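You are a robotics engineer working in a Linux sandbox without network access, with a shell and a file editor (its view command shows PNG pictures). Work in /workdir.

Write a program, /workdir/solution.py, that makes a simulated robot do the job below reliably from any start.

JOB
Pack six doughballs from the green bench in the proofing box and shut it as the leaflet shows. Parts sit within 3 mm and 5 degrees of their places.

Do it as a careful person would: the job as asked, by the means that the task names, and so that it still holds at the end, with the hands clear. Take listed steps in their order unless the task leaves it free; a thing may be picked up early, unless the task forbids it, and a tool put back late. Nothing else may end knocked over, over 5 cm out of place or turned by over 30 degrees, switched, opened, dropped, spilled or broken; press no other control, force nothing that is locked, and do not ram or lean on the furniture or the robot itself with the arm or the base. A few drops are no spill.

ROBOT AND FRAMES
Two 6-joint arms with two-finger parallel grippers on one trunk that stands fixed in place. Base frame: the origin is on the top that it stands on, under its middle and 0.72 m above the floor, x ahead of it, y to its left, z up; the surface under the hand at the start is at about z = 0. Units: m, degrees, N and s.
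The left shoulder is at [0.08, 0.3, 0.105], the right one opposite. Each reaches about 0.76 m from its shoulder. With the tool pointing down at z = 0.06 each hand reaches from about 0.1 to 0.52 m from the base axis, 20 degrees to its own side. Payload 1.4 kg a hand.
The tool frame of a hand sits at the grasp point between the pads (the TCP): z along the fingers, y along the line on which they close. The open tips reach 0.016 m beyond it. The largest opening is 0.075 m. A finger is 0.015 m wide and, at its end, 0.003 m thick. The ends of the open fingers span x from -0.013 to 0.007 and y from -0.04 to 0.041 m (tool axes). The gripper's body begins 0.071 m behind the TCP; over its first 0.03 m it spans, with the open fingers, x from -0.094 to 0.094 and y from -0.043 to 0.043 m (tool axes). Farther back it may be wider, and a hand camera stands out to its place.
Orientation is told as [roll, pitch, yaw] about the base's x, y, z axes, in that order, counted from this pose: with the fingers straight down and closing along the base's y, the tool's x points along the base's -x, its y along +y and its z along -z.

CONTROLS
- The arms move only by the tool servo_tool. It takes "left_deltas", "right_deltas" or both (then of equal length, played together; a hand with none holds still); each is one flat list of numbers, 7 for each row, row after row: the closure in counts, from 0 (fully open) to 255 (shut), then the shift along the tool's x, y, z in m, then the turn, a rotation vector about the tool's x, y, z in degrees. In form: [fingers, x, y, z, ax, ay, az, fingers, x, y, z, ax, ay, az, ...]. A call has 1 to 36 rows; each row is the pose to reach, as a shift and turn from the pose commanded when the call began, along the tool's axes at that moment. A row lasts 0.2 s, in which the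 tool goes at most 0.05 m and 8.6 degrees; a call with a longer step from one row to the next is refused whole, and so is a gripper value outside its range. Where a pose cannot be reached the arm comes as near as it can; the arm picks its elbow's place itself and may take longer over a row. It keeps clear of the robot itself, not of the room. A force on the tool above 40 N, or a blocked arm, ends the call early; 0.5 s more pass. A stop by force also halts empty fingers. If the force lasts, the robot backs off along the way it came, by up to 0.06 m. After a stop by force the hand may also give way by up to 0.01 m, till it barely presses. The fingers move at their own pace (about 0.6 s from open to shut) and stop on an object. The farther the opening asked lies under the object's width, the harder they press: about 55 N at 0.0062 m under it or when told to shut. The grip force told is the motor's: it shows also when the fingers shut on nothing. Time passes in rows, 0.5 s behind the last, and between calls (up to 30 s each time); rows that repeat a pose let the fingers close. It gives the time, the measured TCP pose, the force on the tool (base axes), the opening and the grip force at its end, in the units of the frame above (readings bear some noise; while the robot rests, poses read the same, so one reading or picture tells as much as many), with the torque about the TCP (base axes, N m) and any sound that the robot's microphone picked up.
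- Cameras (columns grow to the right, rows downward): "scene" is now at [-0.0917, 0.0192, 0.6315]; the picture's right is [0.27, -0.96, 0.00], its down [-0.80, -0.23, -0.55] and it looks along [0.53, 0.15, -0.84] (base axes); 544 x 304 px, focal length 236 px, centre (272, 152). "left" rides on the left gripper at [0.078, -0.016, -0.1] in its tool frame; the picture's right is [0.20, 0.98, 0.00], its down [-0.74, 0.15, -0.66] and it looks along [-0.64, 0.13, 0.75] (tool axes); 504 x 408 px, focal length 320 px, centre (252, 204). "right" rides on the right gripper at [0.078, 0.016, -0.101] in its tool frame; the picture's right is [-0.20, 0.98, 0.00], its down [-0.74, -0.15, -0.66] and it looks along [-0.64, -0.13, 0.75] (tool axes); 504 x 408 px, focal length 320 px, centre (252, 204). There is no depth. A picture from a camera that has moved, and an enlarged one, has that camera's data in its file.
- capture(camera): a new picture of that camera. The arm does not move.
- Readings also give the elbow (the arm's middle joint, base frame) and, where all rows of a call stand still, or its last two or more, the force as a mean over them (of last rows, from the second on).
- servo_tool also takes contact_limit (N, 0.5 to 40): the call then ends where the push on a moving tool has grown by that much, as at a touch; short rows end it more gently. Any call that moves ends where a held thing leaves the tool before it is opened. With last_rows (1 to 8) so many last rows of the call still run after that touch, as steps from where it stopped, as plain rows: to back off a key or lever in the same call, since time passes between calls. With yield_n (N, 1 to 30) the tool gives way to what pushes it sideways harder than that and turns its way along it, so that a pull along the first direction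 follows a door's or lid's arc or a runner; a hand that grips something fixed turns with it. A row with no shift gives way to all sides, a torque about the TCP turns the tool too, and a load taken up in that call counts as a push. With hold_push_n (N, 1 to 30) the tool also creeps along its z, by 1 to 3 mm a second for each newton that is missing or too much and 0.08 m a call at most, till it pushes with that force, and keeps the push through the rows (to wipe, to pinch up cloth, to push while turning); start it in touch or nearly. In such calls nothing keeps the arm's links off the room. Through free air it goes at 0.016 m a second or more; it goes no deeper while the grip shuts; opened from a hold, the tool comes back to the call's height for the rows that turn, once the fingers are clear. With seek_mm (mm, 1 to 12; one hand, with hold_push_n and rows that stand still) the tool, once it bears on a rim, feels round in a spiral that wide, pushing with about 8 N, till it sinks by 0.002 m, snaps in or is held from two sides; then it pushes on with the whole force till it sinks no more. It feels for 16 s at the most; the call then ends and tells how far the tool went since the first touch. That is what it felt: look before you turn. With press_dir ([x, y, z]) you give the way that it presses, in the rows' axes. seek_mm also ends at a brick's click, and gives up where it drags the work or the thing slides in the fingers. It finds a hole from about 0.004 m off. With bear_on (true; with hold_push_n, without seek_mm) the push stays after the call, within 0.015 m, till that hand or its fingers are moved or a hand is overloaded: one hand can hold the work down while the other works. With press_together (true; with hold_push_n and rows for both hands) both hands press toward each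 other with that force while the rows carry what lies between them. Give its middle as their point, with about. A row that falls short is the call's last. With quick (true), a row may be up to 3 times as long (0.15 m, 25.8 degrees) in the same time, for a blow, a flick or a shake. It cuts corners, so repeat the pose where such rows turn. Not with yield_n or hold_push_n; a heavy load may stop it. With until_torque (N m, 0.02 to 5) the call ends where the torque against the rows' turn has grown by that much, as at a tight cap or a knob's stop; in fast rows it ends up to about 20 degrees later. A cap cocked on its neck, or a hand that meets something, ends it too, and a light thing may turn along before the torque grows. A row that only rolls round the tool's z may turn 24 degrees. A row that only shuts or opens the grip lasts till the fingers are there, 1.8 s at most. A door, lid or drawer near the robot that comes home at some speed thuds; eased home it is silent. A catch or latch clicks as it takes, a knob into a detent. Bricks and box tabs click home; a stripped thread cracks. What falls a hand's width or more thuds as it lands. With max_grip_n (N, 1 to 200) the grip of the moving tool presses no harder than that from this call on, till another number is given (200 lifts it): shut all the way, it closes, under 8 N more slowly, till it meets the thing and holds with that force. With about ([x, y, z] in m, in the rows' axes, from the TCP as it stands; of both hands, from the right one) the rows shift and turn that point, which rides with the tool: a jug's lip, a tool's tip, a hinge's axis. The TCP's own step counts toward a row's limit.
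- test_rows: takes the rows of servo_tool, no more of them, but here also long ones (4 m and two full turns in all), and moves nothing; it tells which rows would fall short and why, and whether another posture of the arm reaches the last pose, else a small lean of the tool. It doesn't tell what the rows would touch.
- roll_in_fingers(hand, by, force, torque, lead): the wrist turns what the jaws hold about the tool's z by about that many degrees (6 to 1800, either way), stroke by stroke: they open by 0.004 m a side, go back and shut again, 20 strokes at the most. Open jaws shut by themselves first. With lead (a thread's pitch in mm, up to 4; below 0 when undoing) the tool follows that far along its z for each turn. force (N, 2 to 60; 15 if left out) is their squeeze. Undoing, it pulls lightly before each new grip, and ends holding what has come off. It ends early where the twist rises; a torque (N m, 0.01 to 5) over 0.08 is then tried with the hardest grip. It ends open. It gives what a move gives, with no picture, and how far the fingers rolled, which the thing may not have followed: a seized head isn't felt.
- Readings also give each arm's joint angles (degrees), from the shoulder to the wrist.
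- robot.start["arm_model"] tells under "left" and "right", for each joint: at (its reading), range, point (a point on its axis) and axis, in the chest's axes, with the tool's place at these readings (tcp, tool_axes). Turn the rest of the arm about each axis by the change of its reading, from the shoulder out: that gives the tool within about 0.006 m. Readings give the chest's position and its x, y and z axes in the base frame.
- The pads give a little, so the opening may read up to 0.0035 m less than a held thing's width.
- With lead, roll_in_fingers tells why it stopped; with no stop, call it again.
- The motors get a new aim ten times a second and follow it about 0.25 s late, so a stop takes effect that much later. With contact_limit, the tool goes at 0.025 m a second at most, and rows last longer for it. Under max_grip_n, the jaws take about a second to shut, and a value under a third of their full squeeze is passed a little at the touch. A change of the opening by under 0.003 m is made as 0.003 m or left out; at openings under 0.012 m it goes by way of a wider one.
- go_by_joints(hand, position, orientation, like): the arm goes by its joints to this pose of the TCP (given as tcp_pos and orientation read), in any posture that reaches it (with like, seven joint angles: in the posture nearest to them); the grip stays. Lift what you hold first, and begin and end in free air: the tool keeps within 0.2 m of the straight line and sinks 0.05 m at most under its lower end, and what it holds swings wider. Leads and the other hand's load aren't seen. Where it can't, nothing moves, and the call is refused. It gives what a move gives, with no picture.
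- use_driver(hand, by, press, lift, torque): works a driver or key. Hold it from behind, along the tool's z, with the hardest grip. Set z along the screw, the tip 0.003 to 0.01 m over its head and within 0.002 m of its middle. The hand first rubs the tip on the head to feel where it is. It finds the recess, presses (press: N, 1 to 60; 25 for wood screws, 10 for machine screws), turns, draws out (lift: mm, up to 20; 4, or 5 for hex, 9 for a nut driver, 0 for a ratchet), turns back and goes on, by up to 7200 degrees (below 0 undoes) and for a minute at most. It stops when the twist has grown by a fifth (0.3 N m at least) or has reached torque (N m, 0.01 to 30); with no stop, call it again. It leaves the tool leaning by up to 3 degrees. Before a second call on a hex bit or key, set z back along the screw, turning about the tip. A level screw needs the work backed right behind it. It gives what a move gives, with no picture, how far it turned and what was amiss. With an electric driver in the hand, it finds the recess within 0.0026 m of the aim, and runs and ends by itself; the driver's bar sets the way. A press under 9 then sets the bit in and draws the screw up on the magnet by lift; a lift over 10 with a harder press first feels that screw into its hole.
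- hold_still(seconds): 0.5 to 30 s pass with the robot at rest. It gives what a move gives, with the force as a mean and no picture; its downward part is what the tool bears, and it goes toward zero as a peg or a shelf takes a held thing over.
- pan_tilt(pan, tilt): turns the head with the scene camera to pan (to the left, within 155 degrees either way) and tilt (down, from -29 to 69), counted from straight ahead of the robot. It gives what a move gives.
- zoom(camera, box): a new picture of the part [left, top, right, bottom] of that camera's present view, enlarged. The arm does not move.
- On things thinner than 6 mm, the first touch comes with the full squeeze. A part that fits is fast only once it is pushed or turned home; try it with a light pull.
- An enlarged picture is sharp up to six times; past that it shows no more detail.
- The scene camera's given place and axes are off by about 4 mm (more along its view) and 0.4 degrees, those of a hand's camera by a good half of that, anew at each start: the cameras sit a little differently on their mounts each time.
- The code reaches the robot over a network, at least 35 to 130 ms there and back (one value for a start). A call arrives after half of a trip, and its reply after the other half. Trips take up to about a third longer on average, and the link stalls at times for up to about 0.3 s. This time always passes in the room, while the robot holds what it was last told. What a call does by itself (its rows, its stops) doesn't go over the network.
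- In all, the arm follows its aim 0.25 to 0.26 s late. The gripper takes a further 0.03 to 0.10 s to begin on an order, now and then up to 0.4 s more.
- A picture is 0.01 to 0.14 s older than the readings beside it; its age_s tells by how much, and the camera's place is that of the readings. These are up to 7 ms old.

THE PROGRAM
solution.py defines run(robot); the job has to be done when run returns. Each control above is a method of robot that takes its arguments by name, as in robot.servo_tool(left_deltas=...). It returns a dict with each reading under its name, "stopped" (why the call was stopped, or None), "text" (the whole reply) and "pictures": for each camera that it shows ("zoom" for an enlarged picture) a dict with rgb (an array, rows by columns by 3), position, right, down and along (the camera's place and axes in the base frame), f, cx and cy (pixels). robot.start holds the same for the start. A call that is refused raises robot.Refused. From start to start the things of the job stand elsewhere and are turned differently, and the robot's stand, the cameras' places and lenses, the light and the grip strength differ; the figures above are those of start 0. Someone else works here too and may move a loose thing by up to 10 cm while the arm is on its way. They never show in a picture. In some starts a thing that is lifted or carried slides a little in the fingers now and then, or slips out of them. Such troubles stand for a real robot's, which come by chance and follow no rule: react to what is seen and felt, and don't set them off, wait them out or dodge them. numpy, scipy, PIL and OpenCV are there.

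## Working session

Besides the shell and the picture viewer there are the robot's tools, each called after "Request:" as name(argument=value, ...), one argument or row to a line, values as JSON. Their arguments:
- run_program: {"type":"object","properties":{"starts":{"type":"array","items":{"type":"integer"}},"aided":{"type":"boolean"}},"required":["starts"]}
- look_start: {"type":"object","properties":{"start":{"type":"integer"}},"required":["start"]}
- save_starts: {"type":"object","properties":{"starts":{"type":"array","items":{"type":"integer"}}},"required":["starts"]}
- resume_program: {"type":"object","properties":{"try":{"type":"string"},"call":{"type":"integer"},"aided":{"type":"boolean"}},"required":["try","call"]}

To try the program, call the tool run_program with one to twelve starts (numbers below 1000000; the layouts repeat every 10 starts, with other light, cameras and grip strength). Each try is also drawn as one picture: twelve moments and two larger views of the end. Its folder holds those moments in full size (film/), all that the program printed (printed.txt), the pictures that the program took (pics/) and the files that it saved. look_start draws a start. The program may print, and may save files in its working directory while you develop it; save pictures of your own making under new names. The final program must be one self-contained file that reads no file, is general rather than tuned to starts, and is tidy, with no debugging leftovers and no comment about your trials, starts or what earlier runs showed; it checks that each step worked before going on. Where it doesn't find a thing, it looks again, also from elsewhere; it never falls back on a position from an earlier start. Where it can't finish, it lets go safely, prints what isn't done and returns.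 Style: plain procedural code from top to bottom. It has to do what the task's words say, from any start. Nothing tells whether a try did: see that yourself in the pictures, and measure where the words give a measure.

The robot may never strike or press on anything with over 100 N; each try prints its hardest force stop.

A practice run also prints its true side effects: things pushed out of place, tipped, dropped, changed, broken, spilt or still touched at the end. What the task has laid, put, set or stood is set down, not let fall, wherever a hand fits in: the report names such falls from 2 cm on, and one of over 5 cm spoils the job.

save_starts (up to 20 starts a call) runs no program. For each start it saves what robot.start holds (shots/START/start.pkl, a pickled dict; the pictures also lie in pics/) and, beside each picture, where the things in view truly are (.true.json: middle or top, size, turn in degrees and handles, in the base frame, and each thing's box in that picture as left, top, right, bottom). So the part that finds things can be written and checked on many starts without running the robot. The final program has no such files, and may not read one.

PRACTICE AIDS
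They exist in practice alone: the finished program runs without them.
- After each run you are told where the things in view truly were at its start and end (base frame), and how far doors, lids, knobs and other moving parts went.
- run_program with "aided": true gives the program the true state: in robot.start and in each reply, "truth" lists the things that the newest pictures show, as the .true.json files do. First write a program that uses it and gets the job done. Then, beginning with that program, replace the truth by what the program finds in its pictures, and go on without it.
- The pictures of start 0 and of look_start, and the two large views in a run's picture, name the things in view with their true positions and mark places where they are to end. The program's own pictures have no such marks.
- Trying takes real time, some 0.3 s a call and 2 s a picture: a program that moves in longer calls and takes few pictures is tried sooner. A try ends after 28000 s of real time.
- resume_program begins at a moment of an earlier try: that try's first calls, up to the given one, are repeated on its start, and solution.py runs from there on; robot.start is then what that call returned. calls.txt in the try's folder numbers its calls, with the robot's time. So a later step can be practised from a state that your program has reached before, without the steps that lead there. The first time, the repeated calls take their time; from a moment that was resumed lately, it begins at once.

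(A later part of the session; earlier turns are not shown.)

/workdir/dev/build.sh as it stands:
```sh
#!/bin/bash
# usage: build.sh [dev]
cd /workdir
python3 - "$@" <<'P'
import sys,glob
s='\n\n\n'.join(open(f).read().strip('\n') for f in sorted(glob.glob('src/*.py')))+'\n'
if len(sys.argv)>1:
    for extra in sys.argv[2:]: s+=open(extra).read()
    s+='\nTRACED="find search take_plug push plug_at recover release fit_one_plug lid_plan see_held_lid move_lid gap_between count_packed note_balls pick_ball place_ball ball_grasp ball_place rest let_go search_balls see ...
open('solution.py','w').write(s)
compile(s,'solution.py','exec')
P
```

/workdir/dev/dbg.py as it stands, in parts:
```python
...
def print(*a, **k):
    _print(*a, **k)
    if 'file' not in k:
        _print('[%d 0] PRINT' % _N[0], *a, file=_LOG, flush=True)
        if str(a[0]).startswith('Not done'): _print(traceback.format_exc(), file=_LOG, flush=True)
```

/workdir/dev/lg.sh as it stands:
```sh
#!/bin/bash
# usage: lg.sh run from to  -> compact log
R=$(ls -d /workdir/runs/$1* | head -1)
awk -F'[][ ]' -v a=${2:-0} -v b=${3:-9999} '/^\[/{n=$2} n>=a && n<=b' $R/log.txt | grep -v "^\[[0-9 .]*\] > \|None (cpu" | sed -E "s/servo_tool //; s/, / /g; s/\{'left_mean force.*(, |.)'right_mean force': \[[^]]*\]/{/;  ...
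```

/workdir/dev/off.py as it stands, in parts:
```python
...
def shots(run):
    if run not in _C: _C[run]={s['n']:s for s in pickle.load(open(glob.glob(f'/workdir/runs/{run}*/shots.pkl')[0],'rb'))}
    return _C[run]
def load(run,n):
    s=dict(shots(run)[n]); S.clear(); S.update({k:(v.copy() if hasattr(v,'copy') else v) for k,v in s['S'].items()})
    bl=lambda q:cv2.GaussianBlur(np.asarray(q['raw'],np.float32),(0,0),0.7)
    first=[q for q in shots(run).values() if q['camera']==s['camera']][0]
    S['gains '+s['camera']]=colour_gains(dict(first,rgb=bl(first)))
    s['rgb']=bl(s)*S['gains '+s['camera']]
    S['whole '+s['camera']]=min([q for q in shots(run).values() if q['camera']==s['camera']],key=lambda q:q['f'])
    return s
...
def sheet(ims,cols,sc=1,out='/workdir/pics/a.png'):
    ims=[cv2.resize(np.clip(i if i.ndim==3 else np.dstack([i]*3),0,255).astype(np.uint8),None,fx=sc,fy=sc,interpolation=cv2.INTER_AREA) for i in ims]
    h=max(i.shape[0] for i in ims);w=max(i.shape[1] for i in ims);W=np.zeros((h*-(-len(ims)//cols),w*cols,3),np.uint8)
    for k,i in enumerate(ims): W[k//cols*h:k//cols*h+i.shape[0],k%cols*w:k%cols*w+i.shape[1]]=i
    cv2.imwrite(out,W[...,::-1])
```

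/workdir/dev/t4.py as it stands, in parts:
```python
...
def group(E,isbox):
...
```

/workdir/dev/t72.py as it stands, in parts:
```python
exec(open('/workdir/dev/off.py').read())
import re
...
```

```bash
cd /workdir && cat > dev/t75.py <<'E'
import glob,sys,json,re,numpy as np
from PIL import Image,ImageDraw
runs=sorted(sum((glob.glob('/workdir/runs/%s_*'%a) for a in sys.argv[1:]),[]))
W=Image.new('RGB',(4*380,-(-len(runs)//4)*213))
for k,r in enumerate(runs):
    calls=open(r+'/calls.txt').read().split('\n')
    best=None
    # last enlarged head picture before the right hand first moves
    first=next(int(re.match(r'\s*(\d+)',l).group(1)) for l in calls if 'right_deltas' in l)
    import os
    fs=sorted(glob.glob(r+'/pics/*_zoom.png'))
    cand=[]
    for f in fs:
        im=np.asarray(Image.open(f).convert('RGB')).astype(float)
        if im.shape[1]<im.shape[0]*1.5: continue
        j=json.load(open(f[:-4]+'.json'))
        cand.append((f,im,j))
    def score(im):
        R,G,B=im[...,0],im[...,1],im[...,2]
        blue=(B>R*1.18)&(B>G*1.05)
        import cv2
        n,l,st,_=cv2.connectedComponentsWithStats(blue.astype(np.uint8))
        if n<2: return 0
        m=l==1+st[1:,4].argmax()
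        h=np.zeros(m.shape,np.uint8); cv2.fillConvexPoly(h,cv2.convexHull(cv2.findNonZero(m.astype(np.uint8))),1)
        return ((h>0)&(R>B*1.1)&(R>110)).sum()/max(h.sum(),15000)
    f=max(cand,key=lambda c:score(c[1]))[0]
    im=Image.open(f).convert('RGB').resize((380,213)); ImageDraw.Draw(im).text((3,200),r[-4:]+' '+os.path.basename(f),fill=(255,255,0))
    W.paste(im,(k%4*380,k//4*213))
W.save('/tmp/m.png')
E
head -5 runs/056_start6099/calls.txt | cut -c1-200; python3 dev/t75.py 055 056
```

```text
1 1.1 s pan_tilt
2 1.2 s capture
3 1.4 s capture
4 1.5 s capture
5 1.8 s zoomTraceback (most recent call last):
  File "/workdir/dev/t75.py", line 9, in <module>
    first=next(int(re.match(r'\s*(\d+)',l).group(1)) for l in calls if 'right_deltas' in l)
StopIteration
```

View /tmp/m.png

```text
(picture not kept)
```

```bash
cd /workdir && sed -i '/first=next/d' dev/t75.py && python3 dev/t75.py 055 056
```

```text
(no output)
```

View /tmp/m.png

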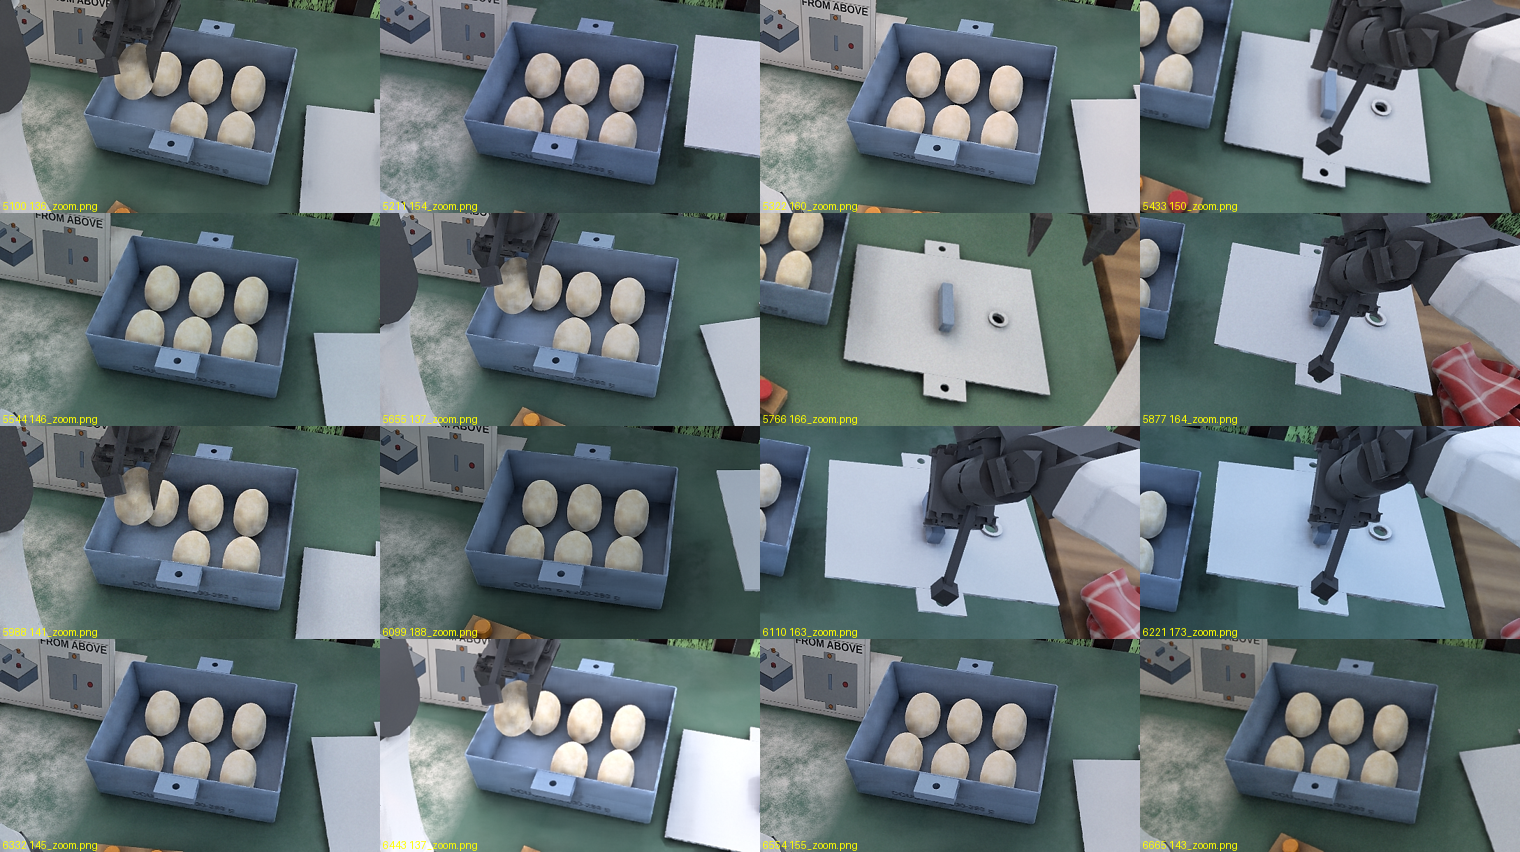

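View /workdir/runs/056_start6332/film.png

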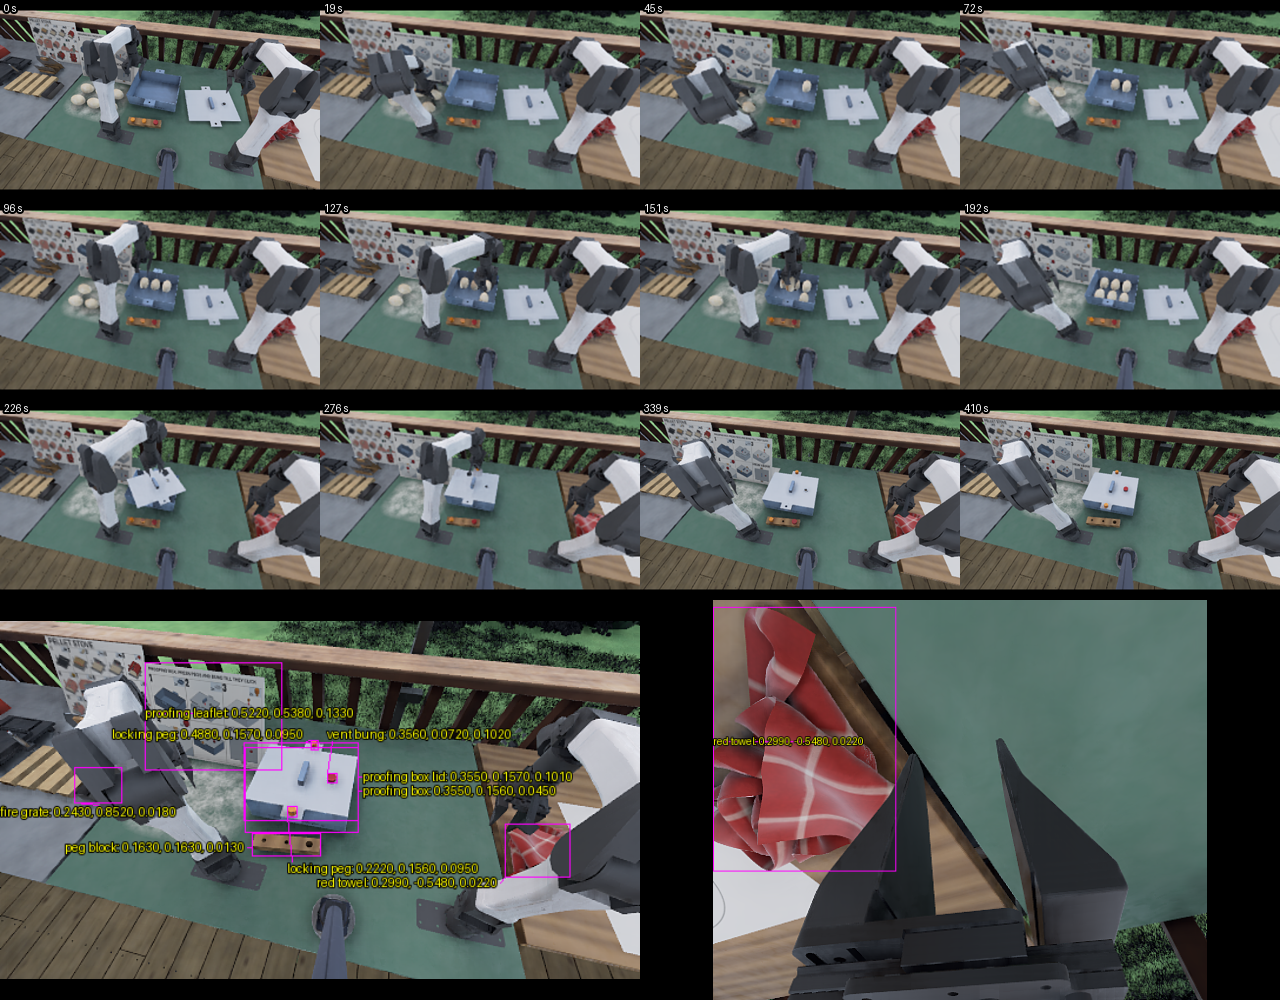

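View /workdir/runs/056_start6099/film.png

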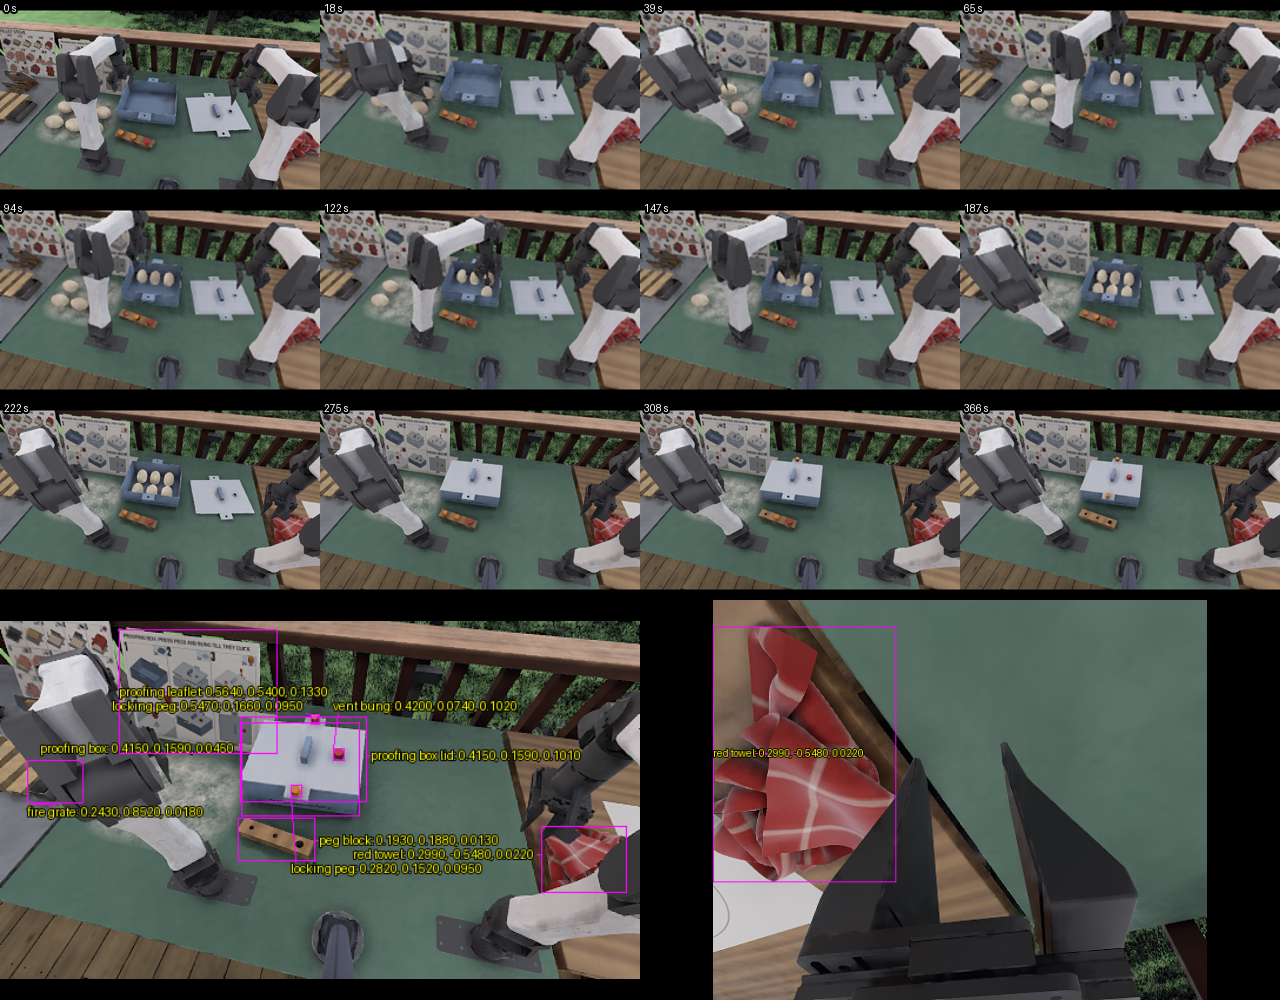

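```bash
cd /workdir && awk '$2>250 && $2<335' runs/056_start6332/calls.txt | awk '{printf "%s:%s:%s ", $1,$2,substr($4,1,4)}'; echo; echo; awk '$2>180 && $2<250' runs/056_start6099/calls.txt | awk '{printf "%s:%s:%s ", $1,$2,substr($4,1,4)}'; echo; python3 - <<'E'
from PIL import Image,ImageDraw
import glob,os
fs=[f for f in sorted(glob.glob('/workdir/runs/056_start6099/pics/*.png')) if 160<=int(os.path.basename(f)[:3])<=202 and 'zoom' in f]
print([os.path.basename(f) for f in fs])
W=Image.new('RGB',(4*380,-(-len(fs)//4)*213))
for k,f in enumerate(fs):
    im=Image.open(f).convert('RGB').resize((380,213)); ImageDraw.Draw(im).text((3,200),os.path.basename(f),fill=(255,255,0)); W.paste(im,(k%4*380,k//4*213))
W.save('/tmp/m.png')
E
```

```text
188:252.1:serv 189:252.2:zoom 190:253.2:serv 191:253.3:zoom 192:254.5:serv 193:255.9:serv 194:257.3:serv 195:261.2:serv 196:261.3:zoom 197:262.3:serv 198:262.4:zoom 199:263.3:serv 200:263.4:zoom 201:276.1:serv 202:279.1:serv 203:280.5:serv 204:281.7:serv 205:287.1:serv 206:287.1:zoom 207:287.3:zoom 208:287.7:test 209:287.8:test 210:288.1:test 211:288.2:test 212:288.4:test 213:288.7:test 214:289.1:test 215:289.2:test 216:292.1:serv 217:292.1:zoom 218:292.3:capt 219:293.1:serv 220:293.2:zoom 221:293.4:capt 222:294.6:serv 223:295.8:serv 224:296.6:serv 225:298.2:serv 226:300.4:serv 227:302.0:serv 228:302.8:serv 229:304.4:serv 230:306.2:serv 231:307.4:serv 232:310.2:serv 233:311.5:serv 234:311.5:zoom 235:311.7:zoom 236:311.8:test 237:312.1:test 238:312.2:test 239:312.5:test 240:312.6:test 241:312.9:test 242:313.0:test 243:317.7:serv 244:317.8:zoom 245:318.8:serv 246:319.7:serv 247:320.5:serv 248:321.3:serv 249:321.4:zoom 250:322.6:serv 251:323.4:serv 252:324.2:serv 253:325.5:serv 254:328.6:serv 255:331.2:serv 256:332.4:serv 

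113:180.9:serv 114:182.2:serv 115:184.2:serv 116:186.8:serv 117:186.9:zoom 118:187.4:capt 119:188.9:serv 120:188.9:capt 121:189.2:zoom 122:189.3:zoom 123:192.0:serv 124:192.0:zoom 125:192.1:capt 126:193.0:serv 127:193.1:zoom 128:193.2:capt 129:194.2:serv 130:195.4:serv 131:197.0:serv 132:199.2:serv 133:199.2:zoom 134:199.3:zoom 135:204.6:serv 136:204.7:zoom 137:204.8:zoom 138:205.8:serv 139:205.9:zoom 140:206.7:serv 141:213.5:serv 142:215.3:serv 143:217.5:serv 144:218.7:serv 145:221.9:serv 146:222.0:zoom 147:222.1:capt 148:222.3:zoom 149:222.4:zoom 150:225.3:serv 151:225.4:zoom 152:225.5:capt 153:226.3:serv 154:226.4:zoom 155:226.5:capt 156:227.8:serv 157:229.0:serv 158:230.5:serv 159:232.7:serv 160:232.8:zoom 161:232.9:zoom 162:238.2:serv 163:238.2:zoom 164:238.3:zoom 165:239.4:serv 166:239.5:zoom 167:240.7:serv 168:241.4:serv 169:241.5:zoom 170:242.9:serv 171:244.1:serv 172:249.5:serv 173:249.6:zoom 174:249.7:zoom 
['160_zoom.png', '162_zoom.png', '163_zoom.png', '165_zoom.png', '173_zoom.png', '175_zoom.png', '176_zoom.png', '178_zoom.png', '181_zoom.png', '187_zoom.png', '188_zoom.png', '191_zoom.png', '192_zoom.png', '194_zoom.png', '197_zoom.png', '201_zoom.png', '202_zoom.png']
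```

View /tmp/m.png

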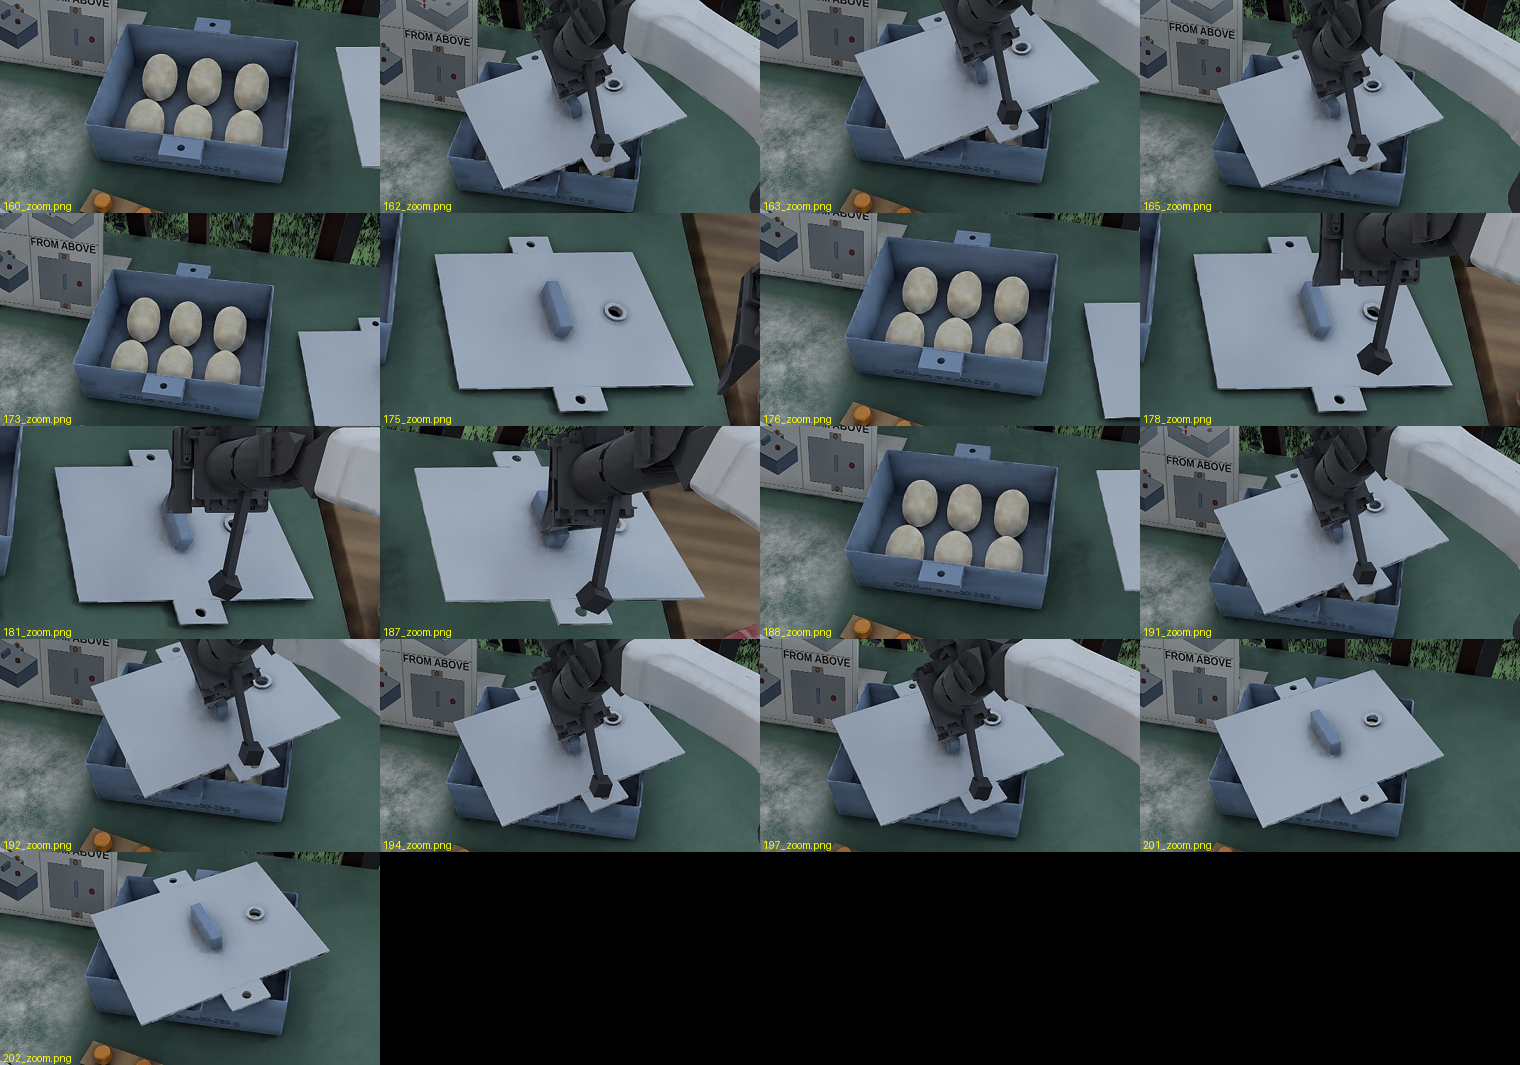

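```bash
cd /workdir && dev/build.sh dev
```

```text
(no output)
```

Request:
run_program(
  starts=[6332,6099],
)

```text
start 6332: the program ran to its end; ended at 354 s after 290 calls; force stops 0; side effects: none; picture: runs/057_start6332/film.png
truly, at the start (base frame, m): doughball middle [0.209, 0.512, 0.028]; proofing box top [0.387, 0.156, 0.004], turned -90.0 degrees; doughball middle [0.307, 0.624, 0.028]; doughball middle [0.307, 0.398, 0.028]; doughball middle [0.209, 0.624, 0.028]; proofing box middle [0.387, 0.156, 0.045], turned -90.0 degrees; proofing box lid middle [0.377, -0.205, 0.019], turned -77.0 degrees; vent bung middle [0.167, 0.099, 0.029], turned -174.0 degrees; locking peg middle [0.153, 0.228, 0.027], turned -174.0 degrees; locking peg middle [0.16, 0.163, 0.027], turned -174.0 degrees; proofing leaflet middle [0.522, 0.538, 0.133], turned -91.0 degrees; red towel middle [0.299, -0.548, 0.022], its own corners [[0.256, -0.653, 0.026], [0.387, -0.613, 0.003], [0.309, -0.586, 0.06], [0.2, -0.44, 0.003]], 19% lying open; peg block middle [0.16, 0.163, 0.013], turned -174.0 degrees
truly, at the end (base frame, m): doughball middle [0.44, 0.078, 0.032]; proofing box middle [0.387, 0.156, 0.045], turned -90.0 degrees; proofing box lid middle [0.387, 0.157, 0.101], turned -90.0 degrees; vent bung middle [0.387, 0.072, 0.102], turned -135.0 degrees; locking peg middle [0.254, 0.156, 0.095], turned 145.0 degrees; locking peg middle [0.52, 0.157, 0.095], turned -166.0 degrees; red towel middle [0.299, -0.548, 0.022], its own corners [[0.256, -0.653, 0.026], [0.387, -0.613, 0.003], [0.309, -0.586, 0.06], [0.2, -0.44, 0.003]], 19% lying open; peg block middle [0.146, 0.164, 0.013], turned -160.0 degrees; proofing leaflet middle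 [0.522, 0.538, 0.133], turned -91.0 degrees; fire grate middle [0.243, 0.852, 0.018], turned 0.0 degrees
Done: six doughballs are in the box; lid, pegs and bung are home.

start 6099: the program ran to its end; ended at 368 s after 304 calls; force stops 0; side effects: none; picture: runs/057_start6099/film.png
truly, at the start (base frame, m): proofing box top [0.415, 0.159, 0.004], turned -87.0 degrees; doughball middle [0.307, 0.624, 0.028]; doughball middle [0.209, 0.399, 0.028]; doughball middle [0.307, 0.398, 0.028]; doughball middle [0.209, 0.624, 0.028]; doughball middle [0.209, 0.512, 0.028]; proofing box middle [0.415, 0.159, 0.045], turned -87.0 degrees; proofing box lid middle [0.425, -0.214, 0.019], turned -78.0 degrees; vent bung middle [0.182, 0.123, 0.029], turned 171.0 degrees; locking peg middle [0.202, 0.252, 0.027], turned 171.0 degrees; locking peg middle [0.192, 0.187, 0.027], turned 171.0 degrees; peg block middle [0.192, 0.187, 0.013], turned 171.0 degrees; red towel middle [0.299, -0.548, 0.022], its own corners [[0.256, -0.653, 0.026], [0.387, -0.613, 0.003], [0.309, -0.586, 0.06], [0.2, -0.44, 0.003]], 19% lying open; proofing leaflet middle [0.564, 0.54, 0.133], turned -90.0 degrees; filler stopper middle [0.475, -0.535, -0.158], turned 180.0 degrees; basil pot middle [0.575, -0.54, -0.122], turned -90.0 degrees
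truly, at the end (base frame, m): proofing box middle [0.415, 0.159, 0.045], turned -87.0 degrees; proofing box lid middle [0.415, 0.159, 0.101], turned -87.0 degrees; vent bung middle [0.42, 0.075, 0.102], turned -165.0 degrees; locking peg middle [0.282, 0.152, 0.095], turned 116.0 degrees; locking peg middle [0.548, 0.166, 0.095], turned 165.0 degrees; red towel middle [0.299, -0.548, 0.022], its own corners [[0.256, -0.653, 0.026], [0.387, -0.613, 0.003], [0.309, -0.586, 0.06], [0.2, -0.44, 0.003]], 19% lying open; peg block middle [0.192, 0.187, 0.013], turned 171.0 degrees; proofing leaflet middle [0.564, 0.54, 0.133], turned -90.0 degrees; fire grate middle [0.243, 0.852, 0.018], turned 0.0 degrees
trying again, as the left hand does not get to where it should
Done: six doughballs are in the box; lid, pegs and bung are home.
```

```bash
cd /workdir && grep -n "take_plug\|recover\|press_plug\|> move_lid\|< push" runs/057_start6332/log.txt | cut -c1-150; echo; grep -n "recover\|> move_lid\|take_plug\|< push" runs/057_start6099/log.txt | cut -c1-150
```

```text
313:[128 195.0] > move_lid right (-0.0180 0.0000 0.0205 yaw 180.0 tilt 142.0)
372:[157 225.9] > move_lid left (0.0000 0.0000 0.0205 yaw 180.0 tilt 170.0)
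442:[192 250.7] > take_plug peg (0.1599 0.1660 0.0259 yaw 0.0 tilt 0.1) (-0.0056 0.0000 0.0188 yaw 180.0 tilt 155.0) -23.3067462773207
452:[201 262.6] < take_plug None (cpu 0.1)
458:[204 267.8] > press_plug peg [0.133 0.    0.   ] -17.09260264176436 False
481:[217 280.5] < push True (cpu 0.0)
482:[217 280.5] < press_plug True (cpu 0.6)
511:[237 290.0] > take_plug peg (0.1551 0.2324 0.0258 yaw 0.0 tilt 0.1) (-0.0020 0.0000 0.0205 yaw 180.0 tilt 180.0) 4.597242348971044
521:[246 301.6] < take_plug None (cpu 0.1)
527:[249 306.2] > press_plug peg [-0.133  0.     0.   ] -36.34839013813491 False
545:[258 314.2] < push True (cpu 0.0)
546:[258 314.2] < press_plug True (cpu 0.4)
573:[270 323.0] > take_plug bung (0.1698 0.1025 0.0257 yaw -0.0 tilt 0.0) (-0.0043 0.0000 0.0197 yaw 180.0 tilt 165.0) -60.93222291090437
581:[277 334.8] < take_plug None (cpu 0.1)
587:[280 339.0] > press_plug bung [ 0.    -0.085  0.004] -34.59978073999184 False
599:[285 345.3] < push True (cpu 0.0)
600:[285 345.3] < press_plug True (cpu 0.2)

307:[125 192.0] > move_lid right (-0.0180 0.0000 0.0205 yaw 180.0 tilt 142.0)
362:[150 219.0] > move_lid left (0.0000 0.0000 0.0205 yaw 180.0 tilt 150.0)
403:[171 236.0] > recover left
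413:[175 243.0] < recover None (cpu 0.0)
432:[180 246.7] > move_lid left (0.0000 0.0000 0.0205 yaw 180.0 tilt 150.0)
512:[224 273.7] > take_plug peg (0.1938 0.1890 0.0258 yaw 0.0 tilt 0.1) (-0.0062 0.0000 0.0183 yaw 180.0 tilt 150.0) -9.690599785610239
519:[230 283.3] < take_plug None (cpu 0.1)
545:[244 298.8] < push True (cpu 0.0)
574:[257 308.2] > take_plug peg (0.2038 0.2524 0.0257 yaw -0.0 tilt 0.1) (-0.0043 0.0000 0.0197 yaw 180.0 tilt 165.0) 21.692254091245502
581:[263 315.8] < take_plug None (cpu 0.1)
599:[271 329.2] < push True (cpu 0.0)
628:[283 337.9] > take_plug bung (0.1842 0.1233 0.0256 yaw -0.0 tilt 0.0) (-0.0043 0.0000 0.0197 yaw 180.0 tilt 165.0) -54.89566063014083
636:[290 348.6] < take_plug None (cpu 0.1)
655:[299 360.3] < push True (cpu 0.0)
```

```bash
cd /workdir && W=210 dev/lg.sh 057_start6099 160 176; echo; W=210 dev/lg.sh 057_start6332 268 286
```

```text
[160 228.4] left 2 [.4096 .1512 .1392] [6.7 -28.7 31.5] F [-2.0 1.5 -5.0] w .0177 52.9 
[161 229.4] fit scene f645 lid (.4072 .1453 .1227 yaw 37.9 tilt .4) n 227 share .88 step [ .2 -.5 -.2 -. .1 -. ]
[162 229.4] fit scene f669 box (.4164 .1608 .0002 yaw 3.0 tilt .1) n 200 share .87 step [ .1 -. .2 . -. -. ]
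[163 229.4] left 7 [.4178 .1665 .137] [5.0 -25.8 -1.9] F [1.0 -1.9 -3.0] w .0177 52.9 
[164 231.6] fit scene f746 lid (.4141 .1621 .1223 yaw 3.4 tilt 1.4) n 246 share .90 step [ .4 1. -.5 .2 .3 .1]
[165 231.6] fit scene f669 box (.4165 .1607 -.0003 yaw 2.9 tilt .1) n 199 share .71 step [ .2 .1 -.3 -. -.1 -. ]
[166 231.6] left 1 [.4195 .1659 .1232] [4.6 -27.2 -2.5] F [2.1 -1.2 -1.4] w .0177 53.1 
[167 232.7] fit scene f738 lid (.4137 .1615 .1100 yaw 2.7 tilt .5) n 224 share .82 step [-2.4 .2 1.1 -.3 -.4 -. ]
[168 232.7] left 1 [.4225 .164 .1234] [4.7 -27.1 -2.6] F [-2.5 2.2 -4.5] w .0177 53.0 
[169 233.5] fit scene f739 lid (.4170 .1601 .1102 yaw 2.6 tilt .5) n 230 share .85 step [ .1 .5 -. . -.1 . ]
[170 233.5] left 4 [.4291 .1638 .1118] [4.9 -28.3 -2.5] F [-3.8 1.8 2.0] w .0177 53.2 
[171 235.0] left 2 [.4285 .1633 .1112] [4.8 -28.1 -2.4] F [-4.3 2.1 5.0] w .0177 52.8 
[171 236.0] < move_lid RAISED Trouble('the left hand does not get to where it should')
[171 0] PRINT trying again as the left hand does not get to where it should
[172 236.0] left 10 [.4019 .1506 .137] [7.6 -25.9 31.1] F [1.2 .6 -1.6] w .0177 53.1 
[173 238.7] left 6 {'contact_limit': 10} [.4101 .1515 .1188] [6.0 -28.1 32.5] F [-3.0 1.4 -3.6] w .0177 53.0 stopped in row 6 (left hand): the force on the tool changed by as much as was asked; the commanded po
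[174 240.7] left 3 [.41 .1515 .1193] [6.0 -28.0 32.5] F [-1.8 1.3 -.9] w .0356 .1 {}
[175 242.1] left 2 [.4097 .1519 .1412] [6.1 -28.0 32.5] F [-2.4 2.0 -1.3] w .0356 .0 
[176 243.0] left 15 [.2091 .4403 .1471] [1.3 4.0 41.6] F [-1.0 -2.9 -.6] w .0356 .1 

[268 323.0] fit scene f1176 edges (.1698 .1025 .0257 yaw -.0 tilt .0) n 63 share .90 step [ 1.4 -.3 -.3 . -. -. ]
[268 323.0] < find_plugs [[bung (.1698 .1025 .0257 yaw -.0 tilt .0)]] 
[268 323.0] < search_plugs [[bung (.1698 .1025 .0257 yaw -.0 tilt .0)]] 
[270 323.0] < plug_plan [(.1698 .1025 .0257 yaw -.0 tilt .0) (-.0043 .0000 .0197 yaw 180.0 tilt 165.0) -60.93222291090437 -34.59978073999184] 
[271 323.0] left 25 [.1661 .1055 .0902] [-1.4 -14.5 -61.3] F [1.0 -2.7 .8] w .0474 .1 
[272 329.4] fit left f965 edges (.1717 .1005 .0247 yaw -.1 tilt .4) n 70 share 1.00 step [ 1.9 -2. -1. .3 .3 -.1]
[273 329.4] left 2 [.168 .1008 .0741] [-1.1 -15.1 -61.5] F [1.3 .0 1.3] w .0474 .0 
[274 330.6] fit left f1344 edges (.1712 .0999 .0248 yaw -60.9 tilt .4) n 70 share 1.00 step [-.5 -.6 . .4 .2 . ]
[275 330.6] left 4 [.1672 .0998 .0466] [-1.2 -15.0 -61.3] F [.7 -.4 1.0] w .0474 .1 
[276 332.1] left 1 [.1678 .101 .0444] [-1.3 -14.8 -61.1] F [-.3 .9 .8] w .0474 .2 
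[277 333.0] left 3 {'max_grip_n': 200} [.1681 .0992 .045] [-1.5 -15.0 -61.3] F [-1.5 .1 3.3] w .0261 58.4 {}
[278 334.8] left 4 [.1681 .0985 .0732] [-1.5 -14.6 -61.4] F [-.1 -.1 -1.7] w .0261 57.7 
[279 336.2] left 11 [.3875 .0759 .1618] [-1.4 -15.3 -34.6] F [-.8 .3 .5] w .0261 57.9 
[280 339.0] fit scene f704 lid (.3866 .1593 .0947 yaw .4 tilt .1) n 212 share .90 step [-. -. . . . -.]
[281 339.0] left 1 [.3864 .0741 .1451] [-1.4 -14.9 -34.8] F [2.5 -2.8 1.4] w .0261 58.1 
[282 339.9] fit left f573 edges (.3875 .0767 .1256 yaw -34.6 tilt .4) n 47 share 1.00 step [ .9 1.6 -1. -.6 .1 -.2]
[282 339.9] fit left f573 lid (.3864 .1586 .0950 yaw .2 tilt .4) n 73 share .97 step [-.2 -.7 .3 -.3 -.2 -.2]
[283 339.9] left 1 [.3859 .0714 .1354] [-1.4 -15.2 -35.1] F [3.7 -1.7 .9] w .0261 58.2 
[284 340.9] fit left f601 edges (.3871 .0744 .1153 yaw -34.8 tilt .9) n 47 share 1.00 step [-.6 . .1 .4 .6 -.1]
[284 340.9] fit left f601 lid (.3866 .1591 .0949 yaw .5 tilt .1) n 50 share .98 step [ . -. .2 -. -. . ]
[284 340.9] aimed [-.1099 .2332 16.3408] tilt 1.0 in hand [ 3.448 1.5604 20.2329]
[285 340.9] left 12 {'hold_push_n': 25 'press_dir': [.2552469140220933 .0015265893768175952 .9668746984005078] 'seek_mm': 4} [.3869 .0698 .1168] [-.8 -15.9 -35.4] F [1.4 -1.8 8.0] w .0261 57.7 stopped in row 12
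[285 345.3] < push True 
[285 345.3] < press_plug True 
[286 345.3] left 3 [.3873 .0702 .1175] [-.8 -16.1 -35.4] F [-.9 .3 .1] w .0441 .1 {}
```

```bash
cd /workdir && cat > dev/t76.py <<'E'
exec(open('/workdir/dev/off.py').read())
run=sys.argv[1]; ims=[]
for n in map(int,sys.argv[2:]):
    s=shots(run).get(n)
    if s is None: continue
    im=np.array(s['raw']).copy(); im=cv2.resize(im,None,fx=500/im.shape[1],fy=500/im.shape[1]); cv2.putText(im,str(n),(5,20),0,0.6,(255,255,0),2); ims.append(im)
sheet(ims,3)
E
python3 -c "
exec(open('/workdir/dev/off.py').read())
print([(n,s['camera'],round(s['f'])) for n,s in shots('057_start6332').items() if n>236])"; python3 dev/t76.py 057_start6332 262 265 272 274 280 289
```

```text
[(239, 'left', 1002), (242, 'left', 1367), (249, 'scene', 704), (251, 'left', 622), (253, 'left', 648), (255, 'left', 650), (257, 'left', 653), (262, 'scene', 704), (263, 'scene', 1173), (265, 'scene', 704), (266, 'scene', 1177), (267, 'scene', 197), (268, 'scene', 1177), (272, 'left', 966), (274, 'left', 1344), (280, 'scene', 704), (282, 'left', 574), (284, 'left', 602), (289, 'scene', 704), (290, 'scene', 1177)]
```

View /workdir/pics/a.png

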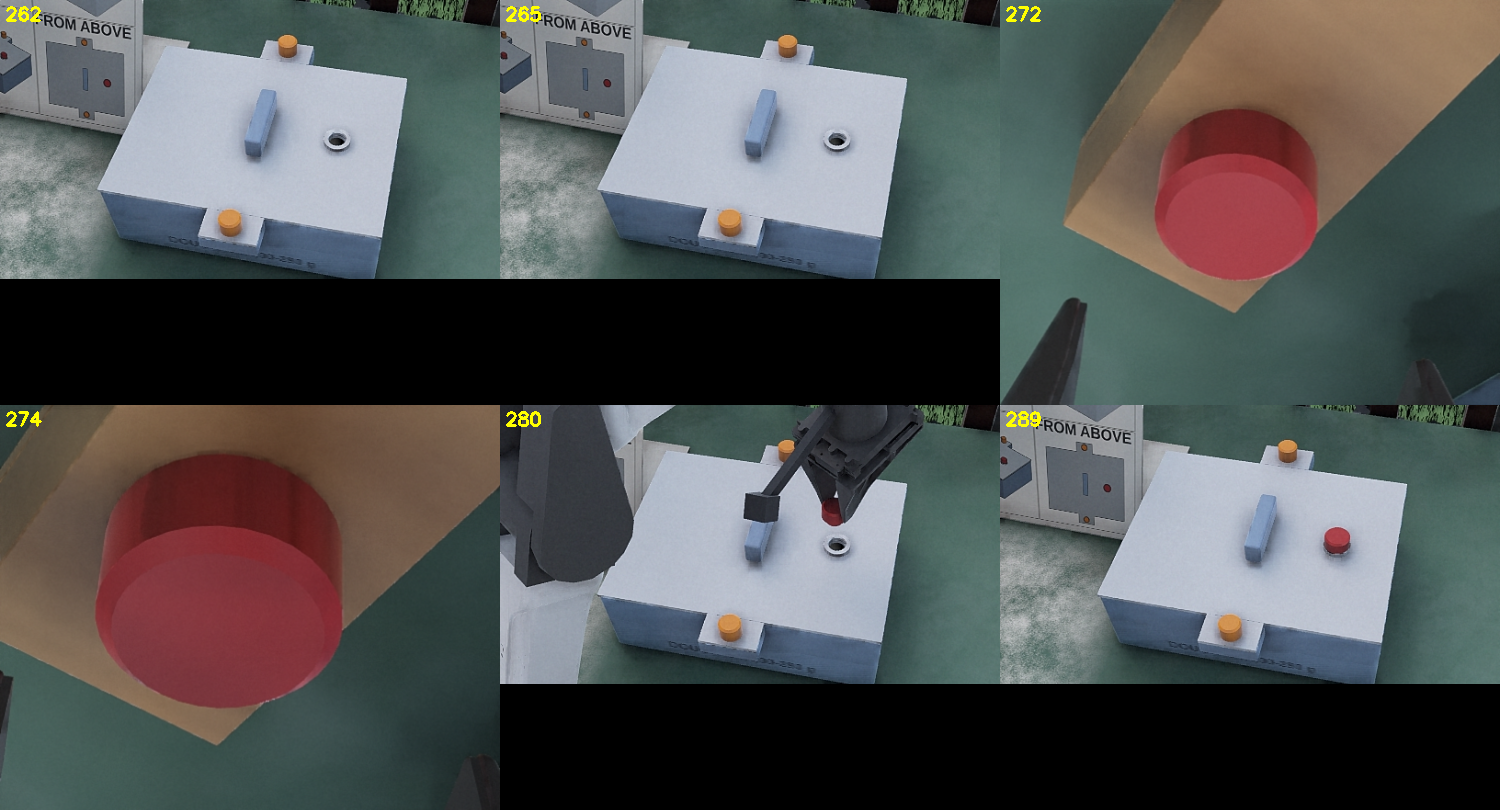

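```bash
cd /workdir && W=170 dev/lg.sh 057_start6332 237 249; python3 -c "
exec(open('/workdir/dev/off.py').read())
S_=shots('057_start6332'); ims=[]
for n in sorted(S_):
    s=S_[n]
    if n>180 and s['camera']=='scene' and s['f']<300:
        im=np.array(s['raw'])[150:230,215:325].copy(); im=cv2.resize(im,None,fx=4,fy=4,interpolation=cv2.INTER_CUBIC); cv2.putText(im,str(n),(5,20),0,0.6,(255,255,0),2); ims.append(im)
for n in (239,242):
    im=np.array(S_[n]['raw']).copy(); im=cv2.resize(im,(395,320)); cv2.putText(im,str(n),(5,20),0,0.6,(255,255,0),2); ims.append(im)
sheet(ims,3)
"; ls runs/057_start6332/film
```

```text
[237 290.0] < plug_plan [(.1551 .2324 .0258 yaw .0 tilt .1) (-.0020 .0000 .0205 yaw 180.0 tilt 180.0) 4.597242348971044 -36.34839013813491] 
[238 290.0] left 13 [.1512 .2289 .0902] [-1.2 .9 3.8] F [.1 1.7 1.0] w .0435 .2 
[239 295.1] fit left f1001 edges (.1554 .2319 .0266 yaw -.0 tilt .1) n 70 share 1.00 step [ .3 -.5 .8 -.1 -.1 -. ]
[240 295.1] left 2 [.1529 .227 .073] [-1.2 .7 4.7] F [.9 -.7 -.1] w .0435 .1 
[241 296.3] left 1 [.1529 .2273 .0735] [-.8 .5 4.5] F [2.3 .7 -2.5] w .0435 .0 
[242 297.1] fit left f1366 edges (.1553 .2317 .0268 yaw 4.6 tilt .1) n 70 share 1.00 step [-.1 -.2 .3 . -.1 . ]
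[243 297.1] left 3 [.1515 .2286 .0479] [-.8 .5 4.7] F [.8 .2 1.0] w .0435 .0 
[244 298.4] left 1 [.151 .229 .0475] [-1.2 .9 4.4] F [-.5 -.2 1.2] w .0435 .0 
[245 299.2] left 1 [.1513 .2273 .0461] [-1.0 .9 4.1] F [2.7 1.4 .7] w .0435 .0 
[246 300.0] left 3 {'max_grip_n': 200} [.1516 .227 .046] [-.9 .9 4.4] F [-2.4 -.8 .1] w .0216 58.1 {}
[247 301.6] left 4 [.1528 .226 .0759] [-1.0 .8 4.4] F [-.8 .0 -1.6] w .0216 58.1 
[248 303.0] left 13 [.25 .1533 .1647] [-1.2 -.2 -36.4] F [-1.6 1.1 -1.8] w .0216 58.0 
[249 306.2] fit scene f704 lid (.3861 .1589 .0945 yaw .4 tilt .1) n 228 share 1.00 step [-. -. . . . -.]
00_0s.png
01_19s.png
02_36s.png
03_59s.png
04_89s.png
05_119s.png
06_141s.png
07_184s.png
08_218s.png
09_268s.png
10_306s.png
11_354s.png
```

View /workdir/pics/a.png

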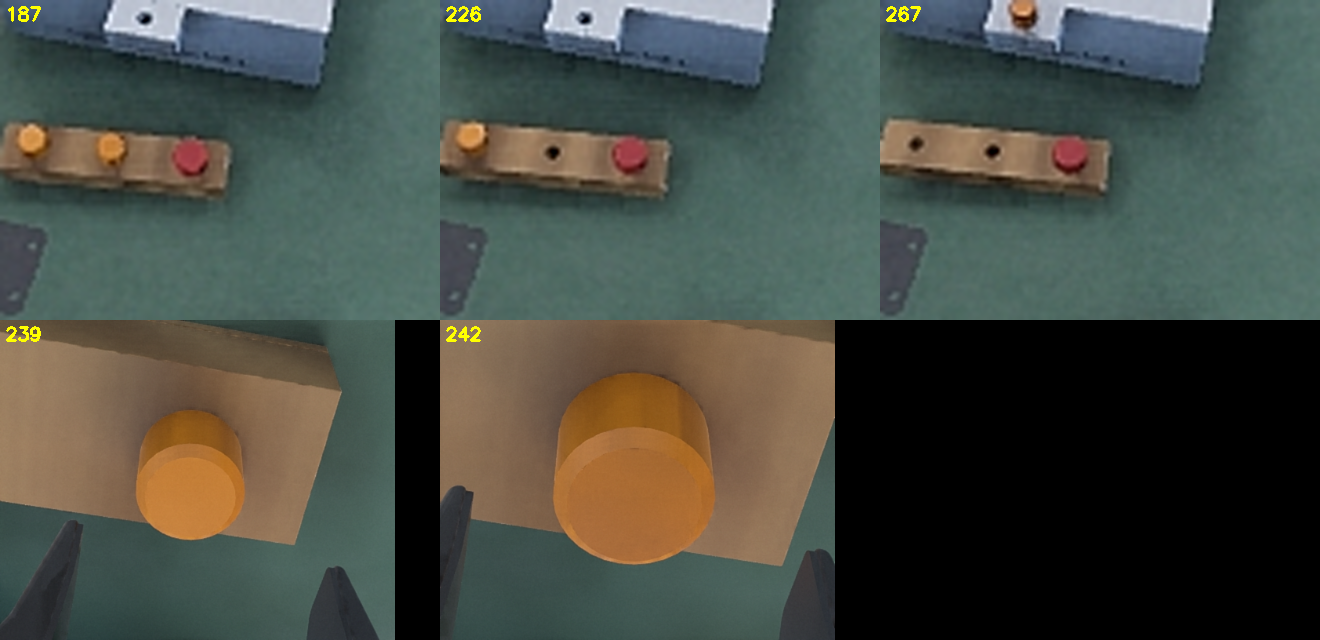

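```bash
cd /workdir && ls runs/057_start6332; cat > dev/t77.py <<'E'
import glob,json,os
print(open('/workdir/runs/057_start6332/printed.txt').read()[:300])
E
python3 dev/t77.py; ls runs/057_start6332/film | head -3; cat runs/057_start6332/pics/000_scene.json | head -c 600
```

```text
calls.txt
film
film.png
log.txt
ov
pics
printed.txt
shots.pkl
solution.py
Done: six doughballs are in the box; lid, pegs and bung are home.

00_0s.png
01_19s.png
02_36s.png
{"position": [-0.089, 0.0167, 0.6338], "right": [0.2293, -0.9733, 0.0], "down": [-0.7959, -0.1875, -0.5756], "along": [0.5603, 0.132, -0.8177], "f": 196.8, "cx": 272.0, "cy": 152.0, "age_s": 0.045}
```

```bash
cd /workdir && cat > dev/t77.py <<'E'
import glob,json,os,cv2,numpy as np
out=[]
for r in sorted(glob.glob('/workdir/runs/0*')):
    if not os.path.exists(r+'/printed.txt') or 'Done: six' not in open(r+'/printed.txt').read(): continue
    fs=sorted(glob.glob(r+'/film/*.png')); js=sorted(glob.glob(r+'/pics/*_scene.json'))
    if len(fs)<12 or len(js)<3: continue
    j=json.load(open(js[1])); P=np.array(j['position']); A=np.array([j['right'],j['down'],j['along']])
    gx,gy=np.meshgrid(np.arange(0.04,0.29,0.002),np.arange(-0.06,0.33,0.002),indexing='ij')
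    q=(np.dstack([gx,gy,gx*0+0.02])-P)@A.T
    res=[]
    for f in (fs[2],fs[-1]):
        im=cv2.imread(f).astype(np.float32); sc=im.shape[1]/544
        u=((q[...,0]/q[...,2]*j['f']+j['cx'])*sc-0.5).astype(np.float32); v=((q[...,1]/q[...,2]*j['f']+j['cy'])*sc-0.5).astype(np.float32)
        t=cv2.remap(im,u,v,cv2.INTER_LINEAR); m=((t[...,2]>t[...,1]*1.05)&(t[...,2]>t[...,0]*1.2)).astype(np.uint8)
        m=cv2.morphologyEx(m,cv2.MORPH_CLOSE,np.ones((5,5)))
        n,l,st,_=cv2.connectedComponentsWithStats(m)
        if n<2: break
        k=l==1+st[1:,4].argmax(); p=np.c_[gx[k],gy[k]]; w,V=np.linalg.eigh(np.cov(p.T)); d=V[:,1]*np.sign(V[1,1])
        res.append((p.mean(0),np.degrees(np.arctan2(d[0],d[1])),k.sum()))
    if len(res)==2: out.append((abs(res[1][1]-res[0][1]).round(1),round(1000*np.linalg.norm(res[1][0]-res[0][0])),r[14:],int(res[0][2]),int(res[1][2])))
print(len(out))
for o in sorted(out,reverse=True)[:10]: print(o)
E
python3 dev/t77.py
```

```text
76
(np.float64(15.2), 123, '017_start19', 1973, 236)
(np.float64(13.8), 14, '057_start6332', 2022, 2090)
(np.float64(5.9), 4, '048_start4533', 1995, 2029)
(np.float64(1.5), 2, '017_start18', 2083, 2066)
(np.float64(1.0), 1, '048_start4422', 2116, 2137)
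(np.float64(0.9), 4, '043_start2004', 2032, 2081)
(np.float64(0.9), 3, '043_start2000', 1930, 1958)
(np.float64(0.9), 2, '056_start6332', 2019, 2095)
(np.float64(0.9), 2, '046_start3043', 1934, 2009)
(np.float64(0.9), 1, '039_start1062', 2028, 2038)
```

```bash
cd /workdir && cat > solution.py <<'E'
import numpy as np
def run(robot):
    r=robot.servo_tool(left_deltas=[255,0,0,0,0,0,0]*3,max_grip_n=200)
    print(r['left_tcp_pos'],r['left_grip_width'],r['left_gripper_force'])
E
```

```text
(no output)
```

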